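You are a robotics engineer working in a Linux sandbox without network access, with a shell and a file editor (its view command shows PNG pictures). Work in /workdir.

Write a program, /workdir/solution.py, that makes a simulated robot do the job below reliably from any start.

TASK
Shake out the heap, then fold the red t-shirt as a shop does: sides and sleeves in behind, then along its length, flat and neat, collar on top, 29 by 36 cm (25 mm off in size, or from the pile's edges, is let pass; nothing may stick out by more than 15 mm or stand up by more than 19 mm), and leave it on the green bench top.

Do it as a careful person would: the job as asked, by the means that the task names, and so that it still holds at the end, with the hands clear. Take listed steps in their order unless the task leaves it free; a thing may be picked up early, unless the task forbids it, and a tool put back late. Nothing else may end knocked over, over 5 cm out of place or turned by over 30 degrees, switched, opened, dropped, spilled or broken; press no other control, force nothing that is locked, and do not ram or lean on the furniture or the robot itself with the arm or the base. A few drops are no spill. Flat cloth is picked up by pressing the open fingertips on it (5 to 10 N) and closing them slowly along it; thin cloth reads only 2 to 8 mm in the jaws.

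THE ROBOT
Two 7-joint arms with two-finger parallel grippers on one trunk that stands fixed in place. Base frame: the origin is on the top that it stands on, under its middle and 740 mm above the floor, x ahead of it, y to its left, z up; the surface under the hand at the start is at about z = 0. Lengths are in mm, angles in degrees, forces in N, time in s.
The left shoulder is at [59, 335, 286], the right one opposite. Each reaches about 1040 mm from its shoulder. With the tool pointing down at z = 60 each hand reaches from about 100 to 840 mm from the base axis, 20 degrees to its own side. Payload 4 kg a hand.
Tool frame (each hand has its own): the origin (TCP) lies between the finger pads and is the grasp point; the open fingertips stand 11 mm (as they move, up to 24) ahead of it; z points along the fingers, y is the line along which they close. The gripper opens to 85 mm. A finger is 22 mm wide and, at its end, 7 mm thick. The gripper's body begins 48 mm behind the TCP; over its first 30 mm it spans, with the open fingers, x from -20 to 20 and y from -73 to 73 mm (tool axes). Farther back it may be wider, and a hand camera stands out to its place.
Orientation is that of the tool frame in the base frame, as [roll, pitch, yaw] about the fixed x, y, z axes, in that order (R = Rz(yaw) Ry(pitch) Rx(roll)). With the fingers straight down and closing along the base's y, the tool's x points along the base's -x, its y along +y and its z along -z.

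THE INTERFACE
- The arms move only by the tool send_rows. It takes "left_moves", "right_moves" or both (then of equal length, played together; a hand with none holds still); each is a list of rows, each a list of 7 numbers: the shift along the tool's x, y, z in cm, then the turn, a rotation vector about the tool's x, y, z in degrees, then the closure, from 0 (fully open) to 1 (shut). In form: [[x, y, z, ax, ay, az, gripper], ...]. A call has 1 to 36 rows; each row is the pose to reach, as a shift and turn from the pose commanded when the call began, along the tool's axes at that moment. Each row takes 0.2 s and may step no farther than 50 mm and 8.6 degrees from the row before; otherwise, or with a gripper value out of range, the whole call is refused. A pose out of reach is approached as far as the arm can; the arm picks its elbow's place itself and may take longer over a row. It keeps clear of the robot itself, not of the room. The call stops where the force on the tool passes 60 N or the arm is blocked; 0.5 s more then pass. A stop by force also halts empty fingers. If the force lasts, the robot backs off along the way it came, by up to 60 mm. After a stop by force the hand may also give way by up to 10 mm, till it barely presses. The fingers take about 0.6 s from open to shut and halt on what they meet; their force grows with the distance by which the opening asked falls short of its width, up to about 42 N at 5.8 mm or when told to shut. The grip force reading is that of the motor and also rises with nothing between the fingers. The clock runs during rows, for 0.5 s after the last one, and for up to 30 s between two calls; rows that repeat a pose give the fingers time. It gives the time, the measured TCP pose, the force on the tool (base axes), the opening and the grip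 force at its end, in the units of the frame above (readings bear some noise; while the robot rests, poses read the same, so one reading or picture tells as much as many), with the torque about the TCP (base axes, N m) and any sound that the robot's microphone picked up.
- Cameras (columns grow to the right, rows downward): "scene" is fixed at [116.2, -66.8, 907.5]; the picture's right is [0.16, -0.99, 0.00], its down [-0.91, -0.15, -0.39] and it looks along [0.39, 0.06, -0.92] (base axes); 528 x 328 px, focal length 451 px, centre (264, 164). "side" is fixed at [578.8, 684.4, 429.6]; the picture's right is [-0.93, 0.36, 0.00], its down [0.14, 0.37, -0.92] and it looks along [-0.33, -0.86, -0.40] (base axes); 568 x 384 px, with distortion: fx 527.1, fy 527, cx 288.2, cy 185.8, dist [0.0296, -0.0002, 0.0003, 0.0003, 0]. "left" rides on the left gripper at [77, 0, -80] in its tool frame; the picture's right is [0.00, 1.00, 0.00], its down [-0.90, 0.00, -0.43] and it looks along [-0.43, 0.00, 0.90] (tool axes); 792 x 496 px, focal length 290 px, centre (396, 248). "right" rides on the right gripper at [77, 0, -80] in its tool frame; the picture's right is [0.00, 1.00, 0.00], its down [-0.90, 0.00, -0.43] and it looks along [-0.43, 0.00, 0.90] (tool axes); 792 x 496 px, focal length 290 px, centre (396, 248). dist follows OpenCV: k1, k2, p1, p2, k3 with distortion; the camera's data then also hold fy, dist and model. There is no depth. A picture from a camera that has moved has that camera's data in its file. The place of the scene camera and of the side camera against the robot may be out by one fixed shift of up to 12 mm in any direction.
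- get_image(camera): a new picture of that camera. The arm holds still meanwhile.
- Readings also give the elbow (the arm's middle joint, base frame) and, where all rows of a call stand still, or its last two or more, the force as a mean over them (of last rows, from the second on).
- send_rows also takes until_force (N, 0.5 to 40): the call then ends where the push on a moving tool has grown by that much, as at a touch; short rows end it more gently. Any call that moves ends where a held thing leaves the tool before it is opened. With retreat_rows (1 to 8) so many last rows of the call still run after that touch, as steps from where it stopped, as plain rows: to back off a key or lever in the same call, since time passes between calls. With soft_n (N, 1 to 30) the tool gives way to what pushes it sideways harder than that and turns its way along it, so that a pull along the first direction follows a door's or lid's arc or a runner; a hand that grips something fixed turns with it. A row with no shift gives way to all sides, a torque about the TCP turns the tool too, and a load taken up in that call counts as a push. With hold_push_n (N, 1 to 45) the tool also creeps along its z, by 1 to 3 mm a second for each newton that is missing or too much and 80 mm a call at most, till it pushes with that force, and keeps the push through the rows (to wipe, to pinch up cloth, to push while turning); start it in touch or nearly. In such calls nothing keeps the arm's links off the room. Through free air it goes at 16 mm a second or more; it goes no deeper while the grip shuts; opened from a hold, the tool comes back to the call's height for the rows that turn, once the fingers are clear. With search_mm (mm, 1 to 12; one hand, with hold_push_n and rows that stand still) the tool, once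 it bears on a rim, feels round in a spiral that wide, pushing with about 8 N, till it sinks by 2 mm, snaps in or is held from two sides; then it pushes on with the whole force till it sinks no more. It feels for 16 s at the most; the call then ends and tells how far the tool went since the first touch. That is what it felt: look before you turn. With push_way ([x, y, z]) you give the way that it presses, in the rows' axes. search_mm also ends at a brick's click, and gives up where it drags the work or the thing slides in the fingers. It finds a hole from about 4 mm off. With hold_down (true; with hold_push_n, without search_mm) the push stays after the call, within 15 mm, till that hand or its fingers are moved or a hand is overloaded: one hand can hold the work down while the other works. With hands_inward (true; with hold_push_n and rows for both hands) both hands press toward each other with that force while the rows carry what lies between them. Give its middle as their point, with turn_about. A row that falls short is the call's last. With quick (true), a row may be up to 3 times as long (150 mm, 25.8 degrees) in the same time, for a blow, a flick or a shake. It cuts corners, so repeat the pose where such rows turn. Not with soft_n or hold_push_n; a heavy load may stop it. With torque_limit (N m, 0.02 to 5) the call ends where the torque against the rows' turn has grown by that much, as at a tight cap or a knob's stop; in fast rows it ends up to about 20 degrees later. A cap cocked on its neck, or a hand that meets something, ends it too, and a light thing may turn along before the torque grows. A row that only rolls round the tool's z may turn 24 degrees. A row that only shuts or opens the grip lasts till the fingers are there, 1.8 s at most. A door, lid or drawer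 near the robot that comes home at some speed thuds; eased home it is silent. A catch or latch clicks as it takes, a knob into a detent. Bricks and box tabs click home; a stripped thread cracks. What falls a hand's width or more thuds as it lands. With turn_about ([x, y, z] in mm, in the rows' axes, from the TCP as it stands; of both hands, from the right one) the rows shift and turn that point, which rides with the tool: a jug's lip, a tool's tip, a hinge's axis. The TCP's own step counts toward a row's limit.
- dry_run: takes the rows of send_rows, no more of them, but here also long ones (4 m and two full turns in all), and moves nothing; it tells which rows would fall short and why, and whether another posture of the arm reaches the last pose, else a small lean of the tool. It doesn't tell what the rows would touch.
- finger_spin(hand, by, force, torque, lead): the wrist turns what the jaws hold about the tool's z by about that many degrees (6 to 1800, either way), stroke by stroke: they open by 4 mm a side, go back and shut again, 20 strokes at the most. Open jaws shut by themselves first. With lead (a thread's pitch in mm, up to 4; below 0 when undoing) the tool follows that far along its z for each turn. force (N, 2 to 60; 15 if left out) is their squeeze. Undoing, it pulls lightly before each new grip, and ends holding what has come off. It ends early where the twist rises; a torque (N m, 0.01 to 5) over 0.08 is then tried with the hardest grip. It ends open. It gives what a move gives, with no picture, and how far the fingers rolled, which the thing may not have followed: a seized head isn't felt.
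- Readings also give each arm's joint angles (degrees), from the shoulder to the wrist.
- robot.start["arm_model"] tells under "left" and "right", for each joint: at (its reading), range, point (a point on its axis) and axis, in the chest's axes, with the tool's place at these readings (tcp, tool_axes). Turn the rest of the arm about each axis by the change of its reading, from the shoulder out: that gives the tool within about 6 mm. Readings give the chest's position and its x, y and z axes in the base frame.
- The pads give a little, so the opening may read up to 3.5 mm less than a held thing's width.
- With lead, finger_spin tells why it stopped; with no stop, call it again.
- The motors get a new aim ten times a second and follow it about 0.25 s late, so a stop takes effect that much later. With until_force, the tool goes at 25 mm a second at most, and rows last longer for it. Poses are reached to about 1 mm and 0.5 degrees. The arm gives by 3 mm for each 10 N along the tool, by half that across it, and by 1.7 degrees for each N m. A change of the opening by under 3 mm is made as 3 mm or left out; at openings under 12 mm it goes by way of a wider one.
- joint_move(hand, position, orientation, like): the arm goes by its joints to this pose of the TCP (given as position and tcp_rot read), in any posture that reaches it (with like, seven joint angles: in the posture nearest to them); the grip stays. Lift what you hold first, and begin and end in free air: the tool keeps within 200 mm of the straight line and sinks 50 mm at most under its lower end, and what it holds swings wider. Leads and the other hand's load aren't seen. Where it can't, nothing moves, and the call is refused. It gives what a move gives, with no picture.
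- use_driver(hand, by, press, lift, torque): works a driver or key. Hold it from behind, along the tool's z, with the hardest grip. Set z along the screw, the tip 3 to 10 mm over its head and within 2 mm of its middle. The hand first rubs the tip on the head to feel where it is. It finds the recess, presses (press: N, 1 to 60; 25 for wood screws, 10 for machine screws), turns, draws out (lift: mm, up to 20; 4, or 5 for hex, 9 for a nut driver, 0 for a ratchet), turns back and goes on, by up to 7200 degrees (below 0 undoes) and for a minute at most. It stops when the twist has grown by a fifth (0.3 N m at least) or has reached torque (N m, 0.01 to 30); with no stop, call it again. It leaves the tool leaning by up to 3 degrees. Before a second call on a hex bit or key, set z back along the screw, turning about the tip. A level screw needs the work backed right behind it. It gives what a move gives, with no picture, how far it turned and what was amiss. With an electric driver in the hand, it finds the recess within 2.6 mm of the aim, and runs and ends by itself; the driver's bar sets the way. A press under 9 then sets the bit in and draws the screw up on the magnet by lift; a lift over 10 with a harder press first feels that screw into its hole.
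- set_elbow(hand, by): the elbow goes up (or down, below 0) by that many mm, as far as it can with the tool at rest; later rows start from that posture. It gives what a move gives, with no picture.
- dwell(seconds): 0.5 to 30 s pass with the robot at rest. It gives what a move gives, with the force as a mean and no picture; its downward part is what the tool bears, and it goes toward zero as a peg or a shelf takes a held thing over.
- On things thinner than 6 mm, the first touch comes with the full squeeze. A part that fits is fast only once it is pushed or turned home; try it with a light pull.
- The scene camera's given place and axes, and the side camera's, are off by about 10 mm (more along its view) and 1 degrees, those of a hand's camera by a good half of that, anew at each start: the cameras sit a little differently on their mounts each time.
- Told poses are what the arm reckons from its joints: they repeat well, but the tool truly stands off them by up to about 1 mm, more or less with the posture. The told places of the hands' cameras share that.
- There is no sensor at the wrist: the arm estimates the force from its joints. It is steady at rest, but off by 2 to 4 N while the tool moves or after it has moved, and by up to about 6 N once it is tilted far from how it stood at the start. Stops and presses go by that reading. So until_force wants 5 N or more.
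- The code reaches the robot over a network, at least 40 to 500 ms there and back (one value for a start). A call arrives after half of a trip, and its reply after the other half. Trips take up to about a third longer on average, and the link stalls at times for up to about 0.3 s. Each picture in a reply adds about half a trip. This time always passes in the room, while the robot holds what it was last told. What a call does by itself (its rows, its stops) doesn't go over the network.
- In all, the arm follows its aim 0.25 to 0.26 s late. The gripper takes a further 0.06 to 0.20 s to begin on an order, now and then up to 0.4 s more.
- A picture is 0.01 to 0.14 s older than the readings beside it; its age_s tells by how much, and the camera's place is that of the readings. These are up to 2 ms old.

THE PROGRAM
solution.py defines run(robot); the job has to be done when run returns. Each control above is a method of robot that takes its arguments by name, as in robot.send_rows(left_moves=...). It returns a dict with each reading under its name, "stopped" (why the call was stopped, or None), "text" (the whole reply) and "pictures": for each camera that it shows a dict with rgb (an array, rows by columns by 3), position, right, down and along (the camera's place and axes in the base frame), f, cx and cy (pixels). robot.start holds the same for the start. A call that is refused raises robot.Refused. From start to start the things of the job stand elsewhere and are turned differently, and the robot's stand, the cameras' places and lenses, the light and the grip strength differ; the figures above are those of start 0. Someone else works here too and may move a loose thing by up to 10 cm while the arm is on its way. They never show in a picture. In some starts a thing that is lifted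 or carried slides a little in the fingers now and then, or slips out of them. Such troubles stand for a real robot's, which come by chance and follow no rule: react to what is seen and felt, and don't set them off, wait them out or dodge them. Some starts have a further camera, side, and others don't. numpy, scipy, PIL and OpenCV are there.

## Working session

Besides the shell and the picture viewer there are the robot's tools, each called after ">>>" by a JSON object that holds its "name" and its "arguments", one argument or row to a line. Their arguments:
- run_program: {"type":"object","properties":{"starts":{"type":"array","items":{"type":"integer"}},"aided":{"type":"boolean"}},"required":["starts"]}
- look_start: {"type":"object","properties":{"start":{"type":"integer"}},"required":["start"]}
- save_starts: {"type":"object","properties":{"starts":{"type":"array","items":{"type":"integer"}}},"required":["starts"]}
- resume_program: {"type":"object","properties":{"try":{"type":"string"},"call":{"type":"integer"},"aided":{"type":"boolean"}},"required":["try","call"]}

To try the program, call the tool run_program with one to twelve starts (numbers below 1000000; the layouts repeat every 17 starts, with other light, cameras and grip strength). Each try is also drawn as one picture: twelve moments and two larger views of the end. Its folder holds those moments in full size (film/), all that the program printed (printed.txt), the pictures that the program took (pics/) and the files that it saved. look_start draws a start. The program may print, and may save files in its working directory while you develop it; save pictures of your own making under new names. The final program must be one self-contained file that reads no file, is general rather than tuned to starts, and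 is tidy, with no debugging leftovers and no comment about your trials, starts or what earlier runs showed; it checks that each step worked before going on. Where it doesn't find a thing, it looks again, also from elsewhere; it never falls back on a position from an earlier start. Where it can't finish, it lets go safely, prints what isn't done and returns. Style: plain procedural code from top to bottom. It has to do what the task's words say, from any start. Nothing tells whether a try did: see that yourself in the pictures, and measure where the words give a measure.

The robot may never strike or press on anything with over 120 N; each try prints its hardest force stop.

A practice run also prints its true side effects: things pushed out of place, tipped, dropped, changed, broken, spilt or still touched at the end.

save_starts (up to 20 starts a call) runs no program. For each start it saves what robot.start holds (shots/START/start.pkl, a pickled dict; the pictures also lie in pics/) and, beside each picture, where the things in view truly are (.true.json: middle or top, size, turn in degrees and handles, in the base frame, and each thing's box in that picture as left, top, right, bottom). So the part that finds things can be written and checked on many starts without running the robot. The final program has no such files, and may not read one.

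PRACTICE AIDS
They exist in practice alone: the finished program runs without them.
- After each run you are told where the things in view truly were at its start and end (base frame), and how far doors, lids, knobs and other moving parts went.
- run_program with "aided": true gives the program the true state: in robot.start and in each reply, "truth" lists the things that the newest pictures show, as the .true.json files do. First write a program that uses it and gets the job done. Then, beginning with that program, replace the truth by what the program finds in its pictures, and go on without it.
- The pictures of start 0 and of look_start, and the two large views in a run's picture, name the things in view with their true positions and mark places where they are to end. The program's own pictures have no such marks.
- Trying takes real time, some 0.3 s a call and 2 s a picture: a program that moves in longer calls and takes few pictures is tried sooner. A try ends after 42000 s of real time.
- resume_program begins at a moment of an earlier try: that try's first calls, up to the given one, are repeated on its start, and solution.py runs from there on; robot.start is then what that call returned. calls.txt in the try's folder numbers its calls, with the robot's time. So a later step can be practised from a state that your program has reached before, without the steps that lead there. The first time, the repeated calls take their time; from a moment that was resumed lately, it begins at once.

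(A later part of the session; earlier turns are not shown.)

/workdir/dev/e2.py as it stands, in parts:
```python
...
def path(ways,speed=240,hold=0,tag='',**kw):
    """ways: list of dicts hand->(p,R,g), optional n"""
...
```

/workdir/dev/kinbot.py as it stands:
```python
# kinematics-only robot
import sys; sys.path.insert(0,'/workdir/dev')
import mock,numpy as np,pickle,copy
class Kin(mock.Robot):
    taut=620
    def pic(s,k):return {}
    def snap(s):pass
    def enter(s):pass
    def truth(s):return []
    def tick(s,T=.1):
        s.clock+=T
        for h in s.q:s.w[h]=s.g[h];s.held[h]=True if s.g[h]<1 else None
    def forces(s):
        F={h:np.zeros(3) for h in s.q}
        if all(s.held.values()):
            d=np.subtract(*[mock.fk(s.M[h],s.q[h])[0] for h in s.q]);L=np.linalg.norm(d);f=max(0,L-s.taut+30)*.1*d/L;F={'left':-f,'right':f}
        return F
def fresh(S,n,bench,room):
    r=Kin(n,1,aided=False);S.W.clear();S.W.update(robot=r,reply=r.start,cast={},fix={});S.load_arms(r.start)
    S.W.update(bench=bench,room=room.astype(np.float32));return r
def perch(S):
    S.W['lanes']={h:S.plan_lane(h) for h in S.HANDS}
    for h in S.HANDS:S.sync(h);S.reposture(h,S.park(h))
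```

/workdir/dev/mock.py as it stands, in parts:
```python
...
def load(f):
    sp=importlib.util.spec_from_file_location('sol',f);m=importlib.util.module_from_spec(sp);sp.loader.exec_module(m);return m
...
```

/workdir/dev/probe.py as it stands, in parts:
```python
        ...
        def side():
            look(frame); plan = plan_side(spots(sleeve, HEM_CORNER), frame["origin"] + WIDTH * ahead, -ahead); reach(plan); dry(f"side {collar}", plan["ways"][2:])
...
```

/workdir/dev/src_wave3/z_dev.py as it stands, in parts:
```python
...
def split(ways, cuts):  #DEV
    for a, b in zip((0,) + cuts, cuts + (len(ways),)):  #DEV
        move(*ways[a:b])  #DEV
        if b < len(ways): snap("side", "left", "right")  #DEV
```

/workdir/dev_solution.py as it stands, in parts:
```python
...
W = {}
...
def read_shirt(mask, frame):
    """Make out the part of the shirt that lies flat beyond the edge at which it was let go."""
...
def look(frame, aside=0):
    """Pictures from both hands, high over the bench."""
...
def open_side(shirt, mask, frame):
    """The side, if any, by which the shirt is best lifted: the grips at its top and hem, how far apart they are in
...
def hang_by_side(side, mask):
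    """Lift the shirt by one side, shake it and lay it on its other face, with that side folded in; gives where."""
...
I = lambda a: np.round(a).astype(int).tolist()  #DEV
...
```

```bash
cd /workdir && cat src/b_vision.py; cat dev/dv.py dev/ds7.py build.sh src/z_dev.py
```

```text
# ---------------------------------------------------------------- pictures

CELL = 2.0
CORNER = np.array([-400.0, -1100.0])
GRID = np.stack(np.meshgrid(CORNER[0] + CELL * np.arange(700), CORNER[1] + CELL * np.arange(1100), indexing="ij"),
                -1).astype(np.float32)


def shoot(camera):
    return labelled(W["robot"].get_image(camera=camera)["pictures"][camera], camera)


def labelled(picture, camera):
    """A picture with its camera's name and the pixels that the hand's own fingers leave free."""
    free = np.ones(np.shape(picture["rgb"])[:2], np.uint8)
    if camera in HANDS:
        half, tips = W["state"][camera][4] / 2, tips_ahead(W["state"][camera][4]) + 4
        for side in (1, -1):
            finger = np.array([(-14, half - 5, tips), (-14, half + 11, tips), (14, half - 5, tips - 10),
                               (16, half + 27, -24), (22, half + 60, -50), (40, half - 12, -40)]) * [1, side, 1]
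            seen = (finger - [77, 0, -80]) @ np.array([[0, 1, 0], [-0.902, 0, -0.431], [-0.431, 0, 0.902]]).T
            pixels = [picture["cx"], picture["cy"]] + picture["f"] * seen[:, :2] / seen[:, 2:]
            cv2.fillConvexPoly(free, cv2.convexHull(pixels.astype(np.int32)), 0)
        free[int(picture["cy"] + 0.74 * picture["f"]):] = 0
    return dict(picture, name=camera, free=free > 0)


def camera_of(picture, fix=None):
    """The camera's place and its axes (columns), set right by what the survey found."""
    axes = np.array([picture[k] for k in ("right", "down", "along")], float).T
    if fix is None:
        fix = W["fix"].get(picture["name"], np.zeros(6))
    return picture["position"] + axes @ fix[:3], axes @ Rot.from_rotvec(fix[3:], degrees=True).as_matrix()


def to_bench(picture, pixels, fix=None):
    """Where the rays through these pixels meet the bench top, and how long they are."""
    place, axes = camera_of(picture, fix)
    rays = np.c_[(pixels + 0.5 - [picture["cx"], picture["cy"]]) / picture["f"], np.ones(len(pixels))] @ axes.T
    depth = place[2] / np.maximum(-rays[:, 2], 0.05)
    return place[:2] + rays[:, :2] * depth[:, None], depth * np.linalg.norm(rays, axis=1)


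def sample(picture, image, points, height):
    """An image's values at points of a level plane; zero where the camera doesn't see them."""
    place, axes = camera_of(picture)
    seen = points @ axes[:2].astype(np.float32) + ((at((0, 0), height) - place) @ axes).astype(np.float32)
    scale = np.float32(picture["f"]) / np.maximum(seen[..., 2], 1e-3)
    return cv2.remap(image, (seen[..., 0] * scale + np.float32(picture["cx"] - 0.5)).clip(-9, 9999),
                     (seen[..., 1] * scale + np.float32(picture["cy"] - 0.5)).clip(-9, 9999), cv2.INTER_LINEAR)


def colours(picture):
    """Masks of the red cloth, the green top and brown wood."""
    rgb = cv2.GaussianBlur(np.asarray(picture["rgb"], np.float32), (0, 0), 0.7) + 4
    red, blue = np.log(rgb[..., 0] / rgb[..., 1]), np.log(rgb[..., 2] / rgb[..., 1])
    if picture["name"] not in W["cast"]:
        greenish = (red < -0.1) & (blue < -0.05) & (rgb[..., 1] > 35) & picture["free"]
        if greenish.sum() > 2000:
            W["cast"][picture["name"]] = np.median(red[greenish]), np.median(blue[greenish])
    top_red, top_blue = W["cast"].get(picture["name"], (-0.35, -0.3))
    red, blue = red - top_red, blue - top_blue
    warm = (red > 0.65) & picture["free"]
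    cloth = warm & (blue > -0.14) & (blue + 0.9 * red > 0.67)
    return cloth, (red < 0.14) & (np.abs(blue) < 0.16) & (rgb[..., 1] > 20) & picture["free"], warm & ~cloth


def cell_of(points):
    index = np.round((np.asarray(points) - CORNER) / CELL).astype(int)
    return index[..., 0].clip(0, GRID.shape[0] - 1), index[..., 1].clip(0, GRID.shape[1] - 1)


def disc(radius):
    return cv2.getStructuringElement(cv2.MORPH_ELLIPSE, (2 * int(radius / CELL) + 1,) * 2)


def evidence(pictures, points=GRID, height=2.0):
    """For each picture and each cell of the bench, how much it shows cloth and how much bare top."""
    seen = []
    for picture in pictures:
        red, green, wood = colours(picture)
        seen.append(sample(picture, np.dstack([red, green | wood]).astype(np.float32), points, height))
    return np.moveaxis(seen, -1, 0)


def shirt_mask(pictures, footprint=False, height=2.0):
    """The shirt as seen from above; with footprint, only where no picture shows the bare top."""
    cloth, bare = evidence(pictures, GRID, height)
    if footprint:
        mask = (cloth.max(0) > 0.5) & (bare.max(0) < 0.5)
    else:
        near = np.array([1 / np.maximum(((GRID - np.float32(p["position"][:2])) ** 2).sum(-1) + p["position"][2] ** 2,
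                                        1) ** 2 for p in pictures])
        mask = (((cloth - bare) * near).sum(0) > 0) & (cloth.max(0) > 0.3)
    mask = cv2.morphologyEx((mask & W["area"]).astype(np.uint8), cv2.MORPH_OPEN, disc(3))
    mask |= cv2.morphologyEx(mask, cv2.MORPH_CLOSE, disc(30)) & ((cloth + bare).max(0) < 0.3)
    count, labels, stats, _ = cv2.connectedComponentsWithStats(cv2.morphologyEx(mask, cv2.MORPH_CLOSE, disc(4)))
    on_bench = np.bincount(labels[W["top"]], minlength=count)[1:]
    if count < 2 or on_bench.max() * CELL ** 2 < 1000:
        return None
    outer = cv2.findContours((labels == 1 + on_bench.argmax()).astype(np.uint8), cv2.RETR_EXTERNAL,
                             cv2.CHAIN_APPROX_NONE)[0]
    return cv2.drawContours(np.zeros_like(mask), outer, 0, 1, -1)


def outline_of(mask):
    contour = max(cv2.findContours(mask, cv2.RETR_EXTERNAL, cv2.CHAIN_APPROX_NONE)[0], key=len)
    return CORNER + CELL * contour[:, 0, ::-1]


# ---------------------------------------------------------------- the room

def green_rim(picture):
    """Pixels on the rim of the green top, the rim's direction at each, and some pixels from its inside."""
    green = cv2.morphologyEx(colours(picture)[1].astype(np.uint8), cv2.MORPH_OPEN, np.ones((7, 7)))
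    count, labels, stats, _ = cv2.connectedComponentsWithStats(green)
    green = ((stats[:, cv2.CC_STAT_AREA] > 5000)[labels] & (green > 0)).astype(np.uint8)
    rim = cv2.morphologyEx(green, cv2.MORPH_GRADIENT, np.ones((3, 3)))
    rim &= cv2.erode(picture["free"].astype(np.uint8), np.ones((13, 13)), borderValue=0)
    rows, columns = [index[::5] for index in np.nonzero(rim)]
    slope = np.gradient(cv2.GaussianBlur(green.astype(np.float32), (0, 0), 4))
    along = np.c_[slope[0][rows, columns], -slope[1][rows, columns]]
    along /= np.maximum(np.linalg.norm(along, axis=1, keepdims=True), 1e-9)
    return np.c_[columns, rows].astype(float), along, 4.0 * np.argwhere(green[::4, ::4])[:, ::-1]


def fit_bench(pictures):
    """Fit a rectangle to the green top, and with it the small errors of the two hand cameras."""
    rims, alongs, insides = zip(*[green_rim(p) for p in pictures])
    rim, length = map(np.concatenate, zip(*[to_bench(p, r) for p, r in zip(pictures, rims)]))
    step = np.vstack([to_bench(p, r + a)[0] for p, r, a in zip(pictures, rims, alongs)]) - rim
    outward, weight = np.degrees(np.arctan2(step[:, 0], -step[:, 1])), 600 / length * (length < 1400)
    inside, far = map(np.concatenate, zip(*[to_bench(p, i[::7]) for p, i in zip(pictures, insides)]))
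    inside = np.unique(np.round(inside[far < 1400] / 20), axis=0) * 20

    def edges(angle):
        """The places of the front, back, right and left edges if the top is turned so, and the votes for them."""
        found = []
        for out, facing in zip(np.kron(axes_of(angle), [[-1], [1]]), (180, 0, -90, 90)):
            bins = ((rim @ out + 2000) / 5).astype(int).clip(0, 800)
            votes = np.bincount(bins, (np.abs(wrap(outward - angle - facing)) < 10) * (weight > 0), 801)
            votes = np.convolve(votes[:800], [1, 2, 3, 3, 3, 2, 1], "same")
            nearest, farthest = np.percentile(inside @ out, [94, 99.7])
            votes[:int((nearest + 2000) / 5)] = 0
            found.append((5 * votes.argmax() - 1997.5 if votes.max() > 250 else farthest, votes.max()))
        return np.array(found).T * [[-1, 1, -1, 1], [1, 1, 1, 1]]

    angle = max(np.arange(-45, 45, 1.0), key=lambda angle: edges(angle)[1].sum())
    if np.diff(edges(angle)[0]) @ [1, 0, -1] > 0:
        angle -= 90 * np.sign(angle)
    guess = np.r_[angle, edges(angle)[0], np.zeros(12)]
    spread = np.r_[5, [40] * 4, [4, 4, 9, 0.5, 0.5, 0.5] * 2]
    side = np.abs(wrap(outward[:, None] - angle - [180, 0, -90, 90])).argmin(1)
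    weight *= (np.abs((outward - angle + 45) % 90 - 45) < 12) & (edges(angle)[1][side] > 250)

    def gaps(x):
        points = np.vstack([to_bench(p, r, x[5:].reshape(2, 6)[HANDS.index(p["name"])])[0]
                            for p, r in zip(pictures, rims)]) @ axes_of(x[0]).T
        return points[np.arange(len(side)), side // 2] - x[1 + side]

    x = guess
    for gate in (25, 12, 6):
        trust = weight * (np.abs(gaps(x)) * weight < gate) / 4
        x = least_squares(lambda x: np.r_[gaps(x) * trust, (x - guess) / spread], x,
                          loss="soft_l1", f_scale=0.5, x_scale=spread, max_nfev=12).x
    log("bench", x.round(2).tolist(), I(edges(angle)[1]), np.bincount(side[trust > 0]), np.abs(gaps(x)[trust > 0]).mean().round(2))  #DEV
    W["fix"] = dict(zip(HANDS, x[5:].reshape(2, 6)))
    W["bench"] = dict(angle=x[0], axes=axes_of(x[0]), front=x[1], wall=x[2], right=x[3], left=x[4])
    for hand in HANDS:
        sync(hand)


def map_room(pictures):
    """Mark the bench top, and for each cell how far it is from anything on which cloth can't lie."""
    bench = W["bench"]
    back, left = np.moveaxis(GRID @ bench["axes"].T, -1, 0)
    strip = (back > bench["front"]) & (back < bench["wall"]) & (left > bench["right"])
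    W["top"], W["area"] = strip & (left < bench["left"]), strip & (left < bench["left"] + 85)
    cloth, bare = evidence(pictures)
    seen = np.max([sample(p, p["free"].astype(np.float32), GRID, 2.0) for p in pictures], axis=0) > 0.5
    free = (((cloth + bare).max(0) > 0.5) | W["top"] & ~seen) & strip & (left < bench["left"] + 60)
    free = cv2.morphologyEx(free.astype(np.uint8), cv2.MORPH_CLOSE, disc(12))
    _, labels, stats, _ = cv2.connectedComponentsWithStats(1 - free)
    free[(stats[:, cv2.CC_STAT_AREA] * CELL ** 2 < 5000)[labels]] = 1
    for foot in (*W["shoulder"].values(), (0, 0)):
        taken = np.linalg.norm(GRID - np.float32(foot), axis=-1) < 50
        free[taken], W["area"][taken] = 0, False
    W["room"] = CELL * (cv2.distanceTransform(free, cv2.DIST_L2, 5) - cv2.distanceTransform(1 - free, cv2.DIST_L2, 5))


def reposture(hand, state):
    """Take a hand to this state by the arm's joints, into a posture with the elbow up."""
    (place,), turn = tool_poses(hand, state[None, :7])
    out = azimuth(hand, state)
    like = [-SIDE[hand] * out, 18, 0, 58, 0, 98, SIDE[hand] * wrap(out - state[3])]
    with contextlib.suppress(W["robot"].Refused):
        W["reply"] = W["robot"].joint_move(hand=hand, position=place.tolist(), like=np.array(like).tolist(),
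                                           orientation=turn.as_euler("xyz", degrees=True)[0].tolist())
    log("joint_move", hand, I(state), I(W["reply"][hand + "_joint angles"]), W["reply"]["clock"])  #DEV
    sync(hand)


def raise_elbows(drift=25):
    """Bring an elbow that has drifted sideways back up."""
    for hand in HANDS:
        angles = W["reply"][hand + "_joint angles"]
        if drift < abs(angles[2]) < 110 and angles[1] > 11:
            W["reply"] = W["robot"].set_elbow(hand=hand, by=100)
            log("elbow", hand, I(angles), I(W["reply"][hand + "_joint angles"]), W["reply"]["clock"])  #DEV
            sync(hand)
        angles = W["reply"][hand + "_joint angles"]
        if abs(angles[2]) > (85 if angles[1] > 0 else 45) and W["state"][hand][4] > 0:
            reposture(hand, W["state"][hand])


def survey():
    """Look round from two spots well inside the green top; gives the pictures."""
    pictures = [labelled(W["reply"]["pictures"][hand], hand) for hand in HANDS]
    green = np.vstack([to_bench(p, green_rim(p)[2])[0] for p in pictures] + list(W["shoulder"].values()))
    hull = cv2.convexHull(green[np.linalg.norm(green, axis=1) < 1300].astype(np.float32))
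    spots, merits = {}, {}
    for hand in HANDS:
        reach, angle = np.array(list(itertools.product(range(310, 471, 20), range(-70, 71, 5)))).T
        spots[hand] = W["shoulder"][hand] + (reach * direction(angle)).T
        inside = [cv2.pointPolygonTest(hull, tuple(p), True) for p in spots[hand]]
        merits[hand] = (2 * np.minimum(inside, 165) + 0.2 * reach - 0.3 * np.abs(angle)
                        - 0.03 * np.linalg.norm(spots[hand] - place_of(hand)[:2], axis=1))
    apart = (spots["left"][:, None] - spots["right"]) @ unit(place_of("left") - place_of("right"))[:2]
    merit = merits["left"][:, None] + merits["right"] + np.minimum(apart, 320)
    spots = {hand: spots[hand][k] for hand, k in zip(HANDS, np.unravel_index(merit.argmax(), merit.shape))}
    log("perch", spots)  #DEV
    ahead = np.mean([azimuth(hand, spots[hand]) for hand in HANDS])
    move({hand: pose(at(spots[hand], 250), opening=85, lean=(0, 0)) for hand in HANDS},
         {hand: pose(yaw=ahead) for hand in HANDS})
    raise_elbows()
    for turn, height in ((80, 380), (-80, 380), (0, 380)):
        move({hand: pose(at(spots[hand], height), ahead + turn) for hand in HANDS})
        pictures += [shoot(hand) for hand in HANDS]
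    fit_bench(pictures)
    map_room(pictures)
    return pictures[-6:]
# view dataset states with the present logic
import sys; sys.path.insert(0,'/workdir/dev')
from t10 import *
D=pickle.load(open('/workdir/loc/ds.pkl','rb'))
def use(d):
    S.W.update(room=d['room'].astype(np.float32),bench=d['bench'],frames=d['frames']);S.log=lambda *a:None
    return np.unpackbits(d['mask'])[:700*1100].reshape(700,1100)
def draw(d,lines=(),dots=(),txt='',tdots=True):
    im=cv2.imdecode(d['top'],1);im=np.uint8(np.clip(im*1.3,0,255));f=d['frame'];s=2.5
    u,v=np.meshgrid(np.arange(400),np.arange(260));pts=f['origin']+np.dstack([600-v*s,500-u*s])@f['axes'];c=((pts-S.CORNER)/S.CELL).astype(np.float32)
    im=np.ascontiguousarray(cv2.remap(im,c[...,1],c[...,0],1)[:,:,::-1])
    px=lambda p:np.round(([600,500]-(np.asarray(p)[...,:2]-f['origin'])@f['axes'].T)[...,::-1]/s).astype(np.int32)
    for l,col in zip(lines,[(255,255,0),(0,255,255),(255,255,255)]):
        if l is not None:cv2.polylines(im,[px(l)],True,col)
    for p in dots:cv2.circle(im,tuple(px(p).tolist()),4,(255,255,255),2)
    if tdots:
        for p,t in zip(d['T']['own_corners']+[d['T']['neck']],'hHsSn'):cv2.putText(im,t,tuple((px(p)+[-4,4]).tolist()),0,.45,(255,80,0),2)
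    cv2.putText(im,d['name']+' '+txt,(2,12),0,.42,(255,255,255));return im
def sheet(ims,cols=5,out='/workdir/v/a.png'):
    ims=ims+[ims[0]*0]*(-len(ims)%cols);cv2.imwrite(out,np.vstack([np.hstack(ims[i:i+cols]) for i in range(0,len(ims),cols)]))
if __name__=='__main__':
    ims=[]
    for d in D:
        m=use(d);sh=S.read_shirt(m,d['frame']);fl=None;side=None
        if sh:
            side=S.open_side(sh,m,d["frame"]);f=d['frame'];o=S.placed(sh['fit'],S.OUTLINE);dep=S.depth_in(f,o)-np.median(S.depth_in(f,sh['near']))
            fl=(o-2*dep[:,None]*f['axes'][0])[dep<0];fl=fl if len(fl)>2 else None
        ims.append(draw(d,[S.placed(sh['fit'],S.OUTLINE),fl] if sh else [],[side['top'],side['hem']] if side else [],f"c{d['frame']['collar']} "+(f"{sh['share']:.2f} {'exact' if side and side['exact'] else ''}" if sh else 'nofit')))
    for i in range(0,len(ims),30):sheet(ims[i:i+30],5,f'/workdir/v/d{i//30}.png')
import sys; sys.path.insert(0,'/workdir/dev')
from u0 import *
from kinbot import *
import multiprocessing as mp
SP={'019_start204':'71d 88 104 120 173d 188 201 219 235 263d','019_start208':'74d 144d 160 174 192 208','019_start211':'53d 69 85 125d 141 227d','019_start213':'61d 77 90 103','019_start217':'70d 87 130d 146 161 176','019_start219':'58d 87d 103 116'}
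def job(run):
    P,T=setup(run);ks=SP[run].split();ms=[]
    for k in ks:
        pp=[P[int(k.strip('d'))],P[int(k.strip('d'))+1]];ms.append((S.shirt_mask(pp),S.topview(pp)))
    bench,room=S.W['bench'],S.W['room'];n=int(run[9:])%17;fresh(S,n,bench,room);perch(S)
    F=[S.plan_frame(1),S.plan_frame(-1),S.plan_frame(0,790),S.plan_frame(0,700)];out=[]
    print(run,[(round(f['cost']),f['origin'].tolist(),round(f['angle']),[int(v) for v in f['limits'].values()]) for f in F])
    for k,(m,im) in zip(ks,ms):
        o=S.outline_of(m)
        f=max([f for f in F if (f['collar']==0)==k.endswith('d')],key=lambda f:(np.abs(S.depth_in(f,o)-5)<18).sum()-3*(S.depth_in(f,o)<-30).sum()+(0 if not f['collar'] else 1000*np.sign(f['collar']*(((o[S.depth_in(f,o)>S.depth_in(f,o).max()-30].mean(0)-o.mean(0))@f['axes'][1])))*0))
        out.append(dict(name=f"9_{run[9:]}#{k}",run=run,k=int(k.strip('d')),frame=f,F=F,mask=np.packbits(m),top=cv2.imencode('.jpg',im)[1],T=None,room=room.astype(np.int16),bench=bench,frames={1:F[0],-1:F[1]}))
    return out
with mp.Pool(2) as p:D=sum(p.map(job,SP),[])
pickle.dump(D,open('/workdir/loc/ds7.pkl','wb'));print([(d['name'],d['frame']['collar']) for d in D if d['frame']['collar']])
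#!/bin/bash
# dev build -> $1 (default dev_solution.py); "final" strips the DEV lines into solution.py
cd /workdir
if [ "$1" = final ]; then cat src/[a-y]_*.py | grep -v '#DEV$' > solution.py; else cat src/[a-z]_*.py > ${1:-dev_solution.py}; fi


import sys, time  #DEV
def log(*a):  #DEV
    with open("log.txt", "a") as f: print(*a, file=f)  #DEV
def truth(r=None):  #DEV
    t = [t for t in (r or W["reply"]).get("truth", []) if "shirt" in t["name"]]  #DEV
    return t[0] if t else None  #DEV
I = lambda a: np.round(a).astype(int).tolist()  #DEV
def report(call, options, missed):  #DEV
    r = W["reply"]; f = sys._getframe(2)  #DEV
    while f.f_code.co_name in ("move", "play", "carry"): f = f.f_back  #DEV
    log(f"#{f.f_code.co_name}:{f.f_lineno} rows {len(list(call.values())[0])} clock {r['clock']} dt {r['clock'] - W.get('c0', 0):.1f} real {time.time() - W.get('t0', time.time()):.0f} miss {missed:.0f} {options or ''} {r['stopped'] or ''}")  #DEV
    if missed > 10 or r["stopped"] or f.f_code.co_name == "pinch": log("    text", [l[:300] for l in r["text"].split("\n") if not l.startswith(("left", "right", "chest", "truth", "clock"))][:6])  #DEV
    W["c0"], W["t0"] = r["clock"], time.time()  #DEV
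    for k in call:  #DEV
        h = k[:-6]; log("   ", h[0], I(W["state"][h]), "F", r[h + "_force"], "w", r[h + "_gripper_width"], "q", I(r[h + "_joint angles"]))  #DEV
    t = truth()  #DEV
    if t: log("    T", I(t["own_corners"]), I(t["neck"]), t["lies_open"], t["top_z"])  #DEV
def topview(pictures):  #DEV
    ims = np.array([sample(p, np.ascontiguousarray(p["rgb"]), GRID, 2.0) for p in pictures]); c, b = evidence(pictures)  #DEV
    near = np.array([1e6 / (((GRID - np.float32(p["position"][:2])) ** 2).sum(-1) + p["position"][2] ** 2) for p in pictures]) * ((c + b > .5) + .01 * (ims.max(-1) > 0))  #DEV
    return np.ascontiguousarray(np.take_along_axis(ims, near.argmax(0)[None, ..., None], 0)[0])  #DEV
def show(name, pictures, lines=(), dots=()):  #DEV
    im = topview(pictures); px = lambda p: np.round((np.asarray(p)[..., ::-1] - CORNER[::-1]) / CELL).astype(np.int32)  #DEV
    for l, col in zip(lines, [(255, 255, 0), (0, 255, 255), (255, 255, 255), (255, 0, 255)] * 3): cv2.polylines(im, [px(l)], True, col)  #DEV
    for d in dots: cv2.circle(im, tuple(px(d[:2]).tolist()), 4, (255, 255, 255), 1)  #DEV
    cx, cy = cell_of(W.get("middle", [380, 0])); im = np.ascontiguousarray(im[max(cx - 210, 0):cx + 210, max(cy - 290, 0):cy + 290][::-1, ::-1, ::-1])  #DEV
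    W["shown"] = W.get("shown", 0) + 1; cv2.putText(im, f"{W['reply']['clock']:.0f} {name}", (2, 28), 0, .5, (255, 255, 255)); cv2.imwrite(f"s{W['shown']:02d}.jpg", im)  #DEV
def why(ways):  #DEV
    out, body, rows = [], {}, dict(zip(HANDS, trace(ways).swapaxes(0, 1)))  #DEV
    for h in HANDS:  #DEV
        p, t = tool_poses(h, rows[h]); q, b, s = [a[0] for a in follow(h, p[None], t.as_matrix()[None])]; lo, hi = W["arm"][h]["limits"]; m = np.minimum(q - lo, hi - q); g = room_gaps(b); body[h] = b  #DEV
        if s.max() > 4: k = s.argmax(); out.append(f"{h} short {s[k]:.0f} row {k} at {I(rows[h][k])} q {I(q[k])}")  #DEV
        if m.min() < 4: k = m.min(1).argmin(); out.append(f"{h} joint {m[k].argmin() + 1} {m.min():.0f} row {k} at {I(rows[h][k])}")  #DEV
        if g.min() < 14: k = g.argmin(); out.append(f"{h} room {g[k]:.0f} row {k} at {I(rows[h][k])}")  #DEV
    a = np.linalg.norm(body["left"][:, :, None] - body["right"][:, None], axis=-1) - ARM_RADII[:, None] - ARM_RADII  #DEV
    if a.min() < 16: k = np.unravel_index(a.argmin(), a.shape); out.append(f"arms {a.min():.0f} row/balls {I(k)} at {I(rows['left'][k[0]])} {I(rows['right'][k[0]])}")  #DEV
    return "; ".join(out)  #DEV
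DEV_ONCE, DEV_CLOCK = True, 480  #DEV
def snap(*cams):  #DEV
    if hasattr(type(W["robot"]), "savefilm"): return  #DEV
    for c in cams:  #DEV
        if c in W["robot"].start["pictures"]:  #DEV
            t = truth(W["robot"].get_image(camera=c))  #DEV
            if t and c == "scene": log("    TS", t)  #DEV
def trials(pile, job):  #DEV
    pass  #DEV
```

```bash
cd /workdir && cat runs/019_start208/printed.txt runs/019_start211/printed.txt runs/019_start204/printed.txt | cut -c1-150; ./build.sh; cat > dev/rp.py <<'E'
# replay the hang on real states with the kinematic robot: rp.py pattern...
import sys; sys.path.insert(0,'/workdir/dev')
from dv import *
from kinbot import *
import multiprocessing as mp,time,re,traceback
D=pickle.load(open('/workdir/loc/ds7.pkl','rb'))
def job(d):
    n=int(re.split('[@#]',d['name'][2:])[0])%17;m=np.unpackbits(d['mask'])[:700*1100].reshape(700,1100);out=[];t=time.time();side=None
    S.log=lambda *a:None;r=fresh(S,n,d['bench'],d['room']);perch(S);S.shoot=lambda h:None;S.check_unmoved=lambda *a:[];S.show=lambda *a:None;S.tell=lambda *a:None
    S.W['frames']=d['frames'];f=d['frame'];S.W['pictures']=None
    try:
        S.log=lambda *a:out.append(' '.join(map(str,a))[:330]) if a[0] in('choose of','risk','joint_move') and (a[0]!='risk' or a[1]>8) else None
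        S.look(f);out.clear();sh=S.W['shirt']=S.read_shirt(m,f);side=sh and S.open_side(sh,m,f)
        if not side:return d['name']+' no side'
        r.taut=max(side['apart'],np.linalg.norm(side['top']-side['hem']))+(25 if side['exact'] else 45)
        S.hang_by_side(side,m);res='ok'
    except S.Trouble as e:res='TROUBLE '+str(e)+' '+str([x.name for x in traceback.extract_tb(e.__traceback__)][1:])
    return f"{d['name']} L{n} "+(f"c{side['collar']} {S.I(side['top'])} {S.I(side['hem'])}" if side else '')+f" {res} ({time.time()-t:.0f}s)\n"+''.join('      '+o+'\n' for o in out)
if __name__=='__main__':
    with mp.Pool(2) as p:
        for x in p.imap(job,[d for d in D if any(re.search(a,d['name']) for a in sys.argv[1:])]):print(x.rstrip(),flush=True)
E
OMP_NUM_THREADS=1 timeout 500 python3 dev/rp.py '208#74' '211#85' '211#141' '211#53'
```

```text
  22 s  Shaking the shirt out.
 203 s  Turning the shirt over by one side.
 203 s  Trouble: the arms can't do it from here; letting go and looking again.
 232 s  Turning the shirt over by one side.
 276 s  Trouble: the way is not free; letting go and looking again.
 299 s  Shaking the shirt out.
 411 s  Turning the shirt over by one side.
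 465 s  Turning the shirt over by one side.
 517 s  Turning the shirt over by one side.
 580 s  Turning the shirt over by one side.
Not done: the shirt is not folded.
  18 s  Shaking the shirt out.
 138 s  Turning the shirt over by one side.
 178 s  Turning the shirt over by one side.
 230 s  Turning the shirt over by one side.
 230 s  Trouble: the arms can't do it from here; letting go and looking again.
 255 s  Turning the shirt over by one side.
 255 s  Trouble: the arms can't do it from here; letting go and looking again.
 277 s  Shaking the shirt out.
 344 s  Turning the shirt over by one side.
 393 s  Turning the shirt over by one side.
 393 s  Trouble: the arms can't do it from here; letting go and looking again.
 422 s  Turning the shirt over by one side.
 422 s  Trouble: the arms can't do it from here; letting go and looking again.
 446 s  Shaking the shirt out.
 500 s  Trouble: stopped in row 15 (right hand): the held thing left the tool; the commanded pose is now the measured one; letting go and looking agai
 510 s  Shaking the shirt out.
Not done: the shirt is not folded.
  19 s  Shaking the shirt out.
 174 s  Turning the shirt over by one side.
 219 s  Turning the shirt over by one side.
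 252 s  Turning the shirt over by one side.
 286 s  Shaking the shirt out.
 416 s  Turning the shirt over by one side.
 453 s  Turning the shirt over by one side.
 485 s  Turning the shirt over by one side.
 529 s  Turning the shirt over by one side.
 563 s  Shaking the shirt out.
Not done: the shirt is not folded.
9_208#74d L4  TROUBLE an arm fell short ['look', 'travel', 'carry', 'move', 'play'] (0s)
      choose of 4 [(3, 0, 0)]
9_211#53d L7  TROUBLE an arm fell short ['look', 'travel', 'carry', 'move', 'play'] (0s)
      choose of 4 [(3, 0, 0)]
9_211#85 L7  TROUBLE an arm fell short ['look', 'travel', 'carry', 'move', 'play'] (0s)
      choose of 4 [(3, 0, 0)]
9_211#141 L7  TROUBLE an arm fell short ['look', 'travel', 'carry', 'move', 'play'] (0s)
      choose of 4 [(3, 0, 0)]
```

```bash
cd /workdir && cat dev/mock.py | cut -c1-260
```

```text
import sys,os,pickle,json,time,importlib.util,numpy as np,cv2
sys.path.insert(0,'/workdir/dev')
from kin import *
import cloth as CL
from cloth import f4,draw,soup
HB=np.array([[0,45,-60,28],[0,-45,-60,28],[0,0,-100,44],[80,0,-82,22],[-45,0,-110,24],[55,24,-155,26],[55,-24,-155,26],[0,0,-170,46],[0,0,-240,50],[0,0,-310,54]],float)
def tipz(w):return 11+53*(np.cos(np.arcsin((w/2-5.1)/57))-.755)
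BT=np.array([[0,1,3],[0,3,2],[4,5,7],[4,7,6],[0,1,5],[0,5,4],[2,3,7],[2,7,6],[0,2,6],[0,6,4],[1,3,7],[1,7,5]])
BV=np.array([[a,b,c] for a in(-1,1) for b in(-1,1) for c in(-1,1)])
def box(c,h):return (c+BV*h)[BT]
def tube(a,b,r,n=10):
    a,b=np.array(a,float),np.array(b,float);d=(b-a)/np.linalg.norm(b-a);u=np.cross(d,[.3,.5,.81]);u/=np.linalg.norm(u);v=np.cross(d,u);t=np.linspace(0,2*np.pi,n+1);o=r*(np.outer(np.cos(t),u)+np.outer(np.sin(t),v));T=[]
    m=max(1,int(np.linalg.norm(b-a)/70));L=np.linspace(a,b,m+1)
    for i in range(n):
        for p,q in zip(L,L[1:]):T+=[[p+o[i],p+o[i+1],q+o[i]],[q+o[i],q+o[i+1],p+o[i+1]]]
        T+=[[a,a+o[i],a+o[i+1]],[b,b+o[i],b+o[i+1]]]
    return np.array(T)
def heap(seed):
    f=f'/workdir/dev/heaps/{seed}.npy'
    if not os.path.exists(f):
        os.makedirs('/workdir/dev/heaps',exist_ok=True);c=CL.Cloth();rng=np.random.default_rng(seed)
        if seed%2:c.x[:,0]*=-1;c.x[:,2]=10-c.x[:,2]
        i=np.argsort(np.linalg.norm(c.P[:,:2]-c.P[rng.integers(c.n),:2],axis=1))[:2];a=c.x[i,:3].copy();m=a.mean(0)
        for k in range(170):c.step(i,a+(np.array([0,0,900])-m)*min(1,(k+1)/130))
        c.pl=f4(np.array([[0,0,1.]]+[[np.cos(t),np.sin(t),0] for t in np.arange(8)*np.pi/4]))
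        for k in range(200):
            c.pd=np.float32([c.h/2]+[-max(120,330-4*k)]*8);c.step(i,a-m+[50*np.cos(k*.09),50*np.sin(k*.13),900-k*3.9])
        c.pl=c.pl[:1].copy();c.pd=c.pd[:1].copy()
        for k in range(60):c.step()
        np.save(f,c.x)
    return np.load(f)
class Robot:
    class Refused(Exception):pass
    def __init__(s,n,seed=0,aided=True,state=None,**ck):
        d=pickle.load(open(f'/workdir/shots/{n}/start.pkl','rb'));s.M=d['arm_model'];s.clock=0;s.aided=aided;s.rng=rng=np.random.default_rng(seed*100+n)
        tr=json.load(open(f'/workdir/shots/{n}/pics/000_scene.true.json'))['things'];s.b=b=tr[0];a=np.radians(b['yaw'])
        s.u=np.array([np.cos(a),np.sin(a),0]);s.v=np.array([np.sin(a),-np.cos(a),0]);s.wall=s.v@b['top']+390;s.end=s.u@b['top']+639
        s.c=c=CL.Cloth(**(ck or (dict(bend=.0005,comp=.006,h=2.6,muc=.5,mut=.6) if os.environ.get('HUNG') else dict(h=2.6))));x=heap(seed)[:,:3];x=Rot.from_euler('z',rng.uniform(0,6.3)).apply(x-x.mean(0)*[1,1,0])+np.array(tr[1]['centre'])*[1,1,0];x-=s.v*max(0,
        if state is not None:c.x=f4(state(s))
        c.pl=f4(np.array([[0,0,1],-s.v]));c.pd=np.float32([c.h/2,-s.wall+2])
        s.q={h:np.array(d[h+'_joint angles']) for h in('left','right')};s.cmd={h:fk(s.M[h],s.q[h])[:2] for h in s.q};s.w={h:85. for h in s.q};s.g={h:85. for h in s.q};s.held={h:None for h in s.q};s.w0=dict(s.w)
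        s.cams={k:v for k,v in d['pictures'].items() if k in('scene','side')};s.err={k:(rng.normal(0,3 if k in s.q else 7,3),Rot.from_rotvec(rng.normal(0,.3 if k in s.q else .6,3),degrees=True).as_matrix()) for k in d['pictures']}
        s.still=99;s.awake=0;s.film=[];s.ev=[];s.cpu=None;s.comp=0;s.lastsp=None;s.slip=float(os.environ.get('SLIP',0));s.lost=False;s.layers=1;s.sticky=None
        s.fixed=np.array([[60,y,z,48] for y in(330,-330) for z in range(0,300,30)]+[[0,0,z,48] for z in(0,30,60,90)]+[[-.2*(z-90),0,z,22] for z in range(110,900,25)],float)
        s.start={**s.rep(),'arm_model':s.M,'chest position':[0,0,286.],'pictures':{k:s.pic(k) for k in d['pictures']}};s.cpu=time.process_time()
    def truth(s):
        c=s.c;x=c.x[:,:3].astype(float);m=np.zeros((400,400),np.uint8)
        for t in ((x[:,:2]-x[:,:2].mean(0))/4+200)[c.T].astype(np.int32):cv2.fillConvexPoly(m,t,1)
        A=c.P[c.T[c.side>0],:2];u,v=A[:,1]-A[:,0],A[:,2]-A[:,0];A=np.abs(u[:,0]*v[:,1]-u[:,1]*v[:,0]).sum()/2
        return [s.b,dict(name='red t-shirt',centre=x.mean(0).round().tolist(),own_corners=x[c.corners].round().tolist(),neck=x[c.neck].round().tolist(),top_z=round(x[:,2].max()),lies_open=round(m.sum()*16/A,2))]
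    def rep(s,stopped=None):
        r={'stopped':stopped,'clock':round(s.clock,1),'pictures':{},'text':''}
        if s.aided:r['truth']=s.truth()
        F=s.forces()
        for h in s.q:
            p,Rm,P,A=fk(s.M[h],s.q[h]);r[h+'_position']=np.round(p,1).tolist();r[h+'_tcp_rot']=Rot.from_matrix(Rm).as_euler('xyz',degrees=True).round(1).tolist();r[h+'_force']=(F[h]+s.rng.normal(0,1.0,3)).round(1).tolist()
            r[h+'_gripper_width']=round(max(s.w[h],4.3 if s.held[h] else 0),1);r[h+'_joint angles']=s.q[h].round(1).tolist();r[h+'_elbow']=P[3].tolist()
        s.cpu=time.process_time();return r
    def forces(s):
        F={h:np.zeros(3) for h in s.q}
        if all(s.held.values()):
            i,j=s.held['left'][0],s.held['right'][0];c=s.c;d=c.x[i,None,:3]-c.x[j,:3];L=np.linalg.norm(d,axis=2);e=(L-np.linalg.norm(c.P[i,None,:2]-c.P[j,:2],axis=2)*1.01).max()
            f=max(0,e)*.3*d.mean((0,1))/L.mean();F={'left':-f,'right':f}
        for h in s.q:
            p,Rm,_,_=fk(s.M[h],s.q[h]);F[h][2]+=max(0,3-(p+Rm[:,2]*tipz(s.w[h]))[2])*3.3
        return F
    def balls(s,h):
        p,Rm,P,A=fk(s.M[h],s.q[h]);B=[np.c_[p+HB[:,:3]@Rm.T,HB[:,3]]]
        for a,b in((P[5],P[3]),(P[3],P[1])):B.append(np.c_[np.linspace(a,b,7)[1:],[48]*6])
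        return np.vstack(B),p,Rm
    def tick(s,T=.1):
        "advance 0.1 s to the present q"
        c=s.c;n=int(round(T/.02));B={h:s.balls(h) for h in s.q};pin=[];goal=[]
        for h in s.q:
            _,p,Rm=B[h];w=s.w[h];s.w[h]+=np.clip(s.g[h]-w,-140*T,140*T);loc=(c.x[:,:3]-p)@Rm
            if s.held[h] and s.w[h]>w and s.w[h]>9:s.held[h]=None
            if s.w[h]<w and w>8 and not s.held[h]:
                tz=tipz(w);k=(np.abs(loc[:,0])<14)&(np.abs(loc[:,1])<w/2+3)&(loc[:,2]<tz+(1 if p[2]>45 else 4))&(loc[:,2]>tz-40)
                if k.any():
                    i=np.nonzero(k)[0];s.held[h]=(i,loc[i].copy(),w,p[2]<45);s.ev.append(f'{s.clock:.1f} {h} holds {len(i)} at {c.P[i].mean(0).round().tolist()} spread {np.ptp(c.P[i,:2],axis=0).round().tolist()}')
            if s.held[h] and s.slip and s.w[h]<1 and p[2]>80 and s.rng.random()<s.slip*T:s.held[h]=None;s.lost=True;s.ev.append(f'{s.clock:.1f} {h} SLIP')
            if s.held[h]:
                i,l,w0,flat=s.held[h];k=max(s.w[h],9)/w0;l2=l*[1,k,1];l2[:,2]+=tipz(s.w[h])-tipz(w0)
                if flat:l2[:,2]-=np.maximum(w0/2+3-np.abs(l[:,1]),0)*np.sqrt(max(0,1-k*k))*.9
                pin+=list(i);goal+=list(p+l2@Rm.T)
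        if all(s.held.values()) and np.linalg.norm(s.forces()['left'][:2])>30:h=('left','right')[s.rng.integers(2)];s.held[h]=None;s.lost=True;s.ev.append(f'{s.clock:.1f} {h} TORN');pin=[];goal=[]
        sp=np.vstack([B['left'][0],B['right'][0],s.fixed]);old=s.lastsp if s.lastsp is not None else sp;s.lastsp=sp;s.clock+=T
        for h in s.q:
            b=B[h][0];gap=min((s.wall-b[:,:3]@s.v-b[:,3]).min(),(b[:,:3]@s.u-b[:,3]-s.end+1278).min(),(b[:,2]-b[:,3]).min())
            if gap<0 and not(s.ev and 'HIT' in s.ev[-1]):s.ev.append(f'{s.clock:.1f} {h} HIT room {gap:.0f}')
        a,b=B['left'][0],B['right'][0];gap=(np.linalg.norm(a[:,None,:3]-b[:,:3],axis=2)-a[:,3:]-b[:,3]).min()
        if gap<0 and not(s.ev and 'HIT' in s.ev[-1]):s.ev.append(f'{s.clock:.1f} HIT arms {gap:.0f}')
        nearby=min(np.linalg.norm(c.x[::5,:3]-B[h][1],axis=1).min() for h in s.q)<70
        if pin or nearby:s.still=min(s.still,0)
        if s.still<.8:
            s.awake+=T;pin=np.array(pin,int);a=c.x[pin,:3].copy();x0=c.x.copy();sv=f4((sp-old)[:,:3]/T)
            for k in range(n):c.step(pin,a+(np.array(goal).reshape(-1,3)-a)*(k+1)/n,f4(old[:,:3]+(sp-old)[:,:3]*k/n),sv,np.float32(sp[:,3]-6))
            s.still=s.still+T if np.abs(c.x-x0).max()<3 else 0
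    def enter(s):
        t=time.process_time()-s.cpu;s.comp+=t
        for k in range(int(np.ceil(min(t,3)/.1))):s.tick()
    def snap(s):
        cam=dict(position=np.array([380,0,2600.])+s.u*(s.end-640)*.5,right=-s.u,down=-s.v,along=np.array([0,0,-1.]),f=640,cx=160,cy=100);cam['position']=s.u*(s.end-500)+s.v*(s.wall-370)+[0,0,2600]
        im=s.render(cam,(320,220),True,thin=True);cv2.putText(im,f'{s.clock:.0f}',(2,12),0,.45,(255,255,255));s.film.append(im)
    def send_rows(s,left_moves=None,right_moves=None,quick=False,hold_push_n=None,until_force=None,**k):
        s.enter();mv={h:np.array(m) for h,m in(('left',left_moves),('right',right_moves)) if m is not None};n=len(list(mv.values())[0]);c0=dict(s.cmd);stop=None
        for h,m in mv.items():
            z=np.vstack([np.zeros(7),m]);R=Rot.from_rotvec(z[:,3:6],degrees=True);k=3 if quick else 1;da=np.degrees((R[:-1].inv()*R[1:]).magnitude()).max();dp=np.linalg.norm(np.diff(z[:,:3],axis=0),axis=1).max()
            if n>36 or len(m)!=n or dp>5*k or da>8.6*k or m[:,6].min()<0 or m[:,6].max()>1:raise s.Refused(f'row too long {dp} {da}')
        for i in range(n):
            q1={};dq=0
            for h,m in mv.items():
                p=c0[h][0]+c0[h][1]@m[i,:3]*10;R=c0[h][1]@Rot.from_rotvec(m[i,3:6],degrees=True).as_matrix();s.g[h]=85*(1-m[i,6])
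                if hold_push_n:p[2]=1-R[2,2]*tipz(s.g[h])
                q1[h],e=ik(s.M[h],s.q[h],p,R,8);s.cmd[h]=(p,R) if e<3 else fk(s.M[h],q1[h])[:2];dq=max(dq,np.abs(q1[h]-s.q[h]).max())
                if e>5 and not(s.ev and 'SHORT' in s.ev[-1]):s.ev.append(f'{s.clock:.1f} {h} SHORT {e:.0f} {q1[h].round()}')
            k=max(2,int(np.ceil(dq/7.5)));q0=dict(s.q)
            for j in range(k):
                for h in q1:s.q[h]=q0[h]+(q1[h]-q0[h])*(j+1)/k
                s.tick()
            f=max(np.linalg.norm(x) for x in s.forces().values())
            if f>60 or(until_force and f>until_force):stop='force';break
            if s.lost:stop='the held thing left the tool';s.lost=False;break
        if stop:s.cmd={h:fk(s.M[h],s.q[h])[:2] for h in s.q}
        for j in range(6):s.tick()
        s.snap();return s.rep(stop)
    def dwell(s,seconds):
        s.enter()
        for j in range(int(seconds*10)):s.tick()
        return s.rep()
    def set_elbow(s,hand,by):
        s.enter();m=s.M[hand];q=s.q[hand];p,R,P,A=fk(m,q);z0=P[3,2];sg=np.sign(by)
        for it in range(150):
            _,_,P,A=fk(m,q);nv=np.linalg.svd(jac(p,P,A))[2][-1];z=[fk(m,q+nv*d)[2][3,2] for d in(1.5,-1.5)];k=int(np.argmax(np.array(z)*sg))
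            if (z[k]-P[3,2])*sg<=0 or (P[3,2]-z0)*sg>=abs(by):break
            q,_=ik(m,q+nv*(1.5,-1.5)[k],p,R)
        s.q[hand]=q
        for j in range(16):s.tick()
        return s.rep()
    def joint_move(s,hand,position,orientation,like):
        s.enter();s.q[hand],e=ik(s.M[hand],np.array(like,float),np.array(position),Rot.from_euler('xyz',orientation,degrees=True).as_matrix(),60);s.lastsp=None
        for j in range(50):s.tick()
        return s.rep()
    def render(s,cam,size,tint=False,thin=False):
        W,H=size;X,Y=np.meshgrid((np.arange(W,dtype=np.float32)-cam['cx'])/cam['f'],(np.arange(H,dtype=np.float32)-cam['cy'])/cam['f']);o=cam['position']
        comp=lambda a:X*np.float32(cam['right']@a)+Y*np.float32(cam['down']@a)+np.float32(cam['along']@a)
        du,dv,dz=comp(s.u),comp(s.v),comp(np.array([0,0,1.]));t=np.where(dz<-1e-4,-o[2]/np.minimum(dz,-1e-4),1e5);tw=np.where(dv>1e-4,(s.wall-o@s.v)/np.maximum(dv,1e-4),1e5);tt=np.minimum(t,tw)
        U,Vv,Z=o@s.u+du*tt,o@s.v+dv*tt,o[2]+dz*tt;lab=np.where(tw<t,np.where(Z<240,1,2),np.where((Vv<s.wall-780)|(U<s.end-1278)|(tt>9e4),3,np.where(U>s.end,4,0)))
        img=np.float32([[72,102,72,0],[66,32,10,0],[112,108,80,0],[80,72,55,0],[100,48,22,0]])[lab];zb=(1/tt).astype(np.float32)
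        if not thin:
            if not hasattr(s,'tex'):s.tex=sum(cv2.resize(s.rng.normal(0,a,(n,n)).astype(np.float32),(700,700),interpolation=cv2.INTER_CUBIC) for n,a in((15,.05),(40,.035),(100,.025),(250,.012)))
            img*=(1+cv2.remap(s.tex,np.float32(U/3+350),np.float32(Vv/3+350),1,borderMode=cv2.BORDER_REFLECT))[...,None]
        CL.draw_cloth(s.c,cam,img,zb,tint);parts=[(tube([0,0,0],[0,0,90],48),120),(tube([0,0,90],[-160,0,900],16),70),(tube(s.u*(s.end-1140)+s.v*(s.wall-263),s.u*(s.end-1140)+s.v*(s.wall-263)+[0,0,60],105),[50,68,105])]
        for h in s.q:
            p,Rm,P,A=fk(s.M[h],s.q[h]);w=s.w[h];tz=tipz(w);k=.3 if thin else 1
            parts+=[(tube(P[0]*[1,1,0],P[1]+[0,0,40],46),170),(tube(P[1],P[3],46*k),170),(tube(P[3],P[5],44*k),170),(tube(P[5],p-Rm[:,2]*142,42*k),170)]
            G=[tube([0,0,-142],[0,0,-66],30*k)]+[box(np.array([0,g*(w/2+4),tz-19]),[11,4,19]) for g in(1,-1)]+[tube([0,g*(w/2+10),tz-38],[0,g*(w/4+42),-62],12) for g in(1,-1)]
            if np.linalg.norm(p-o)>130:G+=[box(np.array([80,0,-85]),[14,14,14]),box(np.array([50,0,-155]),[28*k,45*k,12])]
            parts.append((np.vstack(G)@Rm.T+p,35))
        for T,col in parts:
            n=np.cross(T[:,1]-T[:,0],T[:,2]-T[:,0]);sh=.6+.4*np.abs(n@[.3,.25,.92])/(np.linalg.norm(n,axis=1)+1e-9);draw(cam,T.reshape(-1,3),np.repeat(sh[:,None]*np.ones(3)*col,3,0),np.arange(T.size//3).reshape(-1,3),img,zb)
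        if not thin:img=cv2.GaussianBlur(img,(0,0),.8)+s.rng.normal(0,2,(H,W,1)).astype(np.float32)
        return np.ascontiguousarray(img[...,:3].clip(0,255).astype(np.uint8))
    def pic(s,k):
        if k in s.q:
            p,R,_,_=fk(s.M[k],s.q[k]);cam=dict(position=p+R@[77,0,-80],right=R@[0,1.,0],down=R@[-.9021,0,-.4315],along=R@[-.4315,0,.9021],f=289.5,cx=396.,cy=248.);size=(792,496)
        else:cam={a:b for a,b in s.cams[k].items() if a not in('rgb','dist')};R=np.eye(3);size=s.cams[k]['rgb'].shape[1::-1]
        d,E=s.err[k];E=R@E@R.T;true={**cam,'position':cam['position']+R@d,**{a:E@cam[a] for a in('right','down','along')}}
        return {**cam,'age_s':.05,'rgb':s.render(true,size)}
    def get_image(s,camera):
        s.enter();s.tick();r={'stopped':None,'pictures':{camera:s.pic(camera)}}
        if s.aided:r['truth']=s.truth()
        s.cpu=time.process_time();return r
    def preset(s,W):
        c=int(os.environ.get('HUNG',0))
        if not c:return None
        if c==2:c=min((1,-1),key=lambda c:W['frames'][c]['cost'])
        frame=W['frames'][c];P=s.c.P;L=P[:,1].max();t=P[:,0]+135;z=3+1.6*P[:,2]+np.clip(-t/8+.5,0,1)*(7-3.2*P[:,2]);b=np.abs(t);E=frame['extent']
        if E<500:z=np.where(t>2*E-501,z+6*np.clip((E-t)/8+.5,0,1),z);z=np.where(t>E,3-1.6*P[:,2],z);b=np.where(t>E,2*E-b,b)
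        xy=frame['origin']+np.c_[b,c*(P[:,1]-L+358)]@frame['axes'];s.c.x=f4(np.c_[xy,z]);s.c.v*=0
        for k in range(40):s.c.step()
        return frame
    def savefilm(s,f,cols=5,last=40):
        F=s.film[-last:] or [np.zeros((220,320,3),np.uint8)];F=F+[F[0]*0]*(-len(F)%cols);cv2.imwrite(f,np.vstack([np.hstack(F[i:i+cols]) for i in range(0,len(F),cols)])[:,:,::-1])
def load(f):
    sp=importlib.util.spec_from_file_location('sol',f);m=importlib.util.module_from_spec(sp);sp.loader.exec_module(m);return m
if __name__=='__main__':
    m=load(os.path.abspath(sys.argv[1]));n,seed=int(sys.argv[2]),int(sys.argv[3]);d=f'/workdir/loc/{n}_{seed}';os.makedirs(d,exist_ok=True);os.chdir(d);os.system('rm -f *')
    r=Robot(n,seed);t0=time.time()
    try:m.run(r)
    finally:
        r.savefilm('film.png');print(*r.ev,sep='\n');print('clock',round(r.clock),'awake',round(r.awake),'compute',round(r.comp,1),'real',round(time.time()-t0))
```

```bash
cd /workdir && sed -i 's/as_matrix(),60);s.lastsp=None/as_matrix(),60);s.lastsp=None;s.cmd[hand]=fk(s.M[hand],s.q[hand])[:2]/' dev/mock.py && OMP_NUM_THREADS=1 timeout 500 python3 dev/rp.py '208#74' '211#85' '211#141' '211#53'
```

```text
9_208#74d L4 c1 [530, 228] [81, -136] ok (3s)
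      choose of 16 [(0, 7, 2)] right joint 4 4 row 22 at [81, -136, 0, 37, 42, 5, 10]
9_211#53d L7 c-1 [351, -135] [365, 374] ok (9s)
      choose of 16 [(0, 27, 8), (8, 27, 8), (3, 36, 11), (11, 37, 11), (1, 7, 3)] right joint 4 3 row 74 at [18, -152, 8, 43, 10, 4, -2]; right room 12 row 77 at [11, -149, 8, 43, 38, 4, -2]
9_211#85 L7 c1 [545, 269] [309, -219] TROUBLE the arms can't do it from here ['hang_by_side', 'reach'] (12s)
      choose of 16 [(0, 73, 20), (8, 73, 20), (2, 211, 55), (10, 211, 55), (12, 73, 20), (4, 79, 22), (3, 78, 22), (11, 78, 22)] right joint 4 3 row 62 at [209, -235, 163, 55, 0, 2, -5]; right room -1 row 74 at [28, -130, 8, 54, 38, 4, -4]
9_211#141 L7 c-1 [262, -302] [474, 211] ok (4s)
      choose of 16 [(0, 12, 4)] right joint 4 4 row 70 at [20, -153, 8, 39, 0, 6, -9]
```

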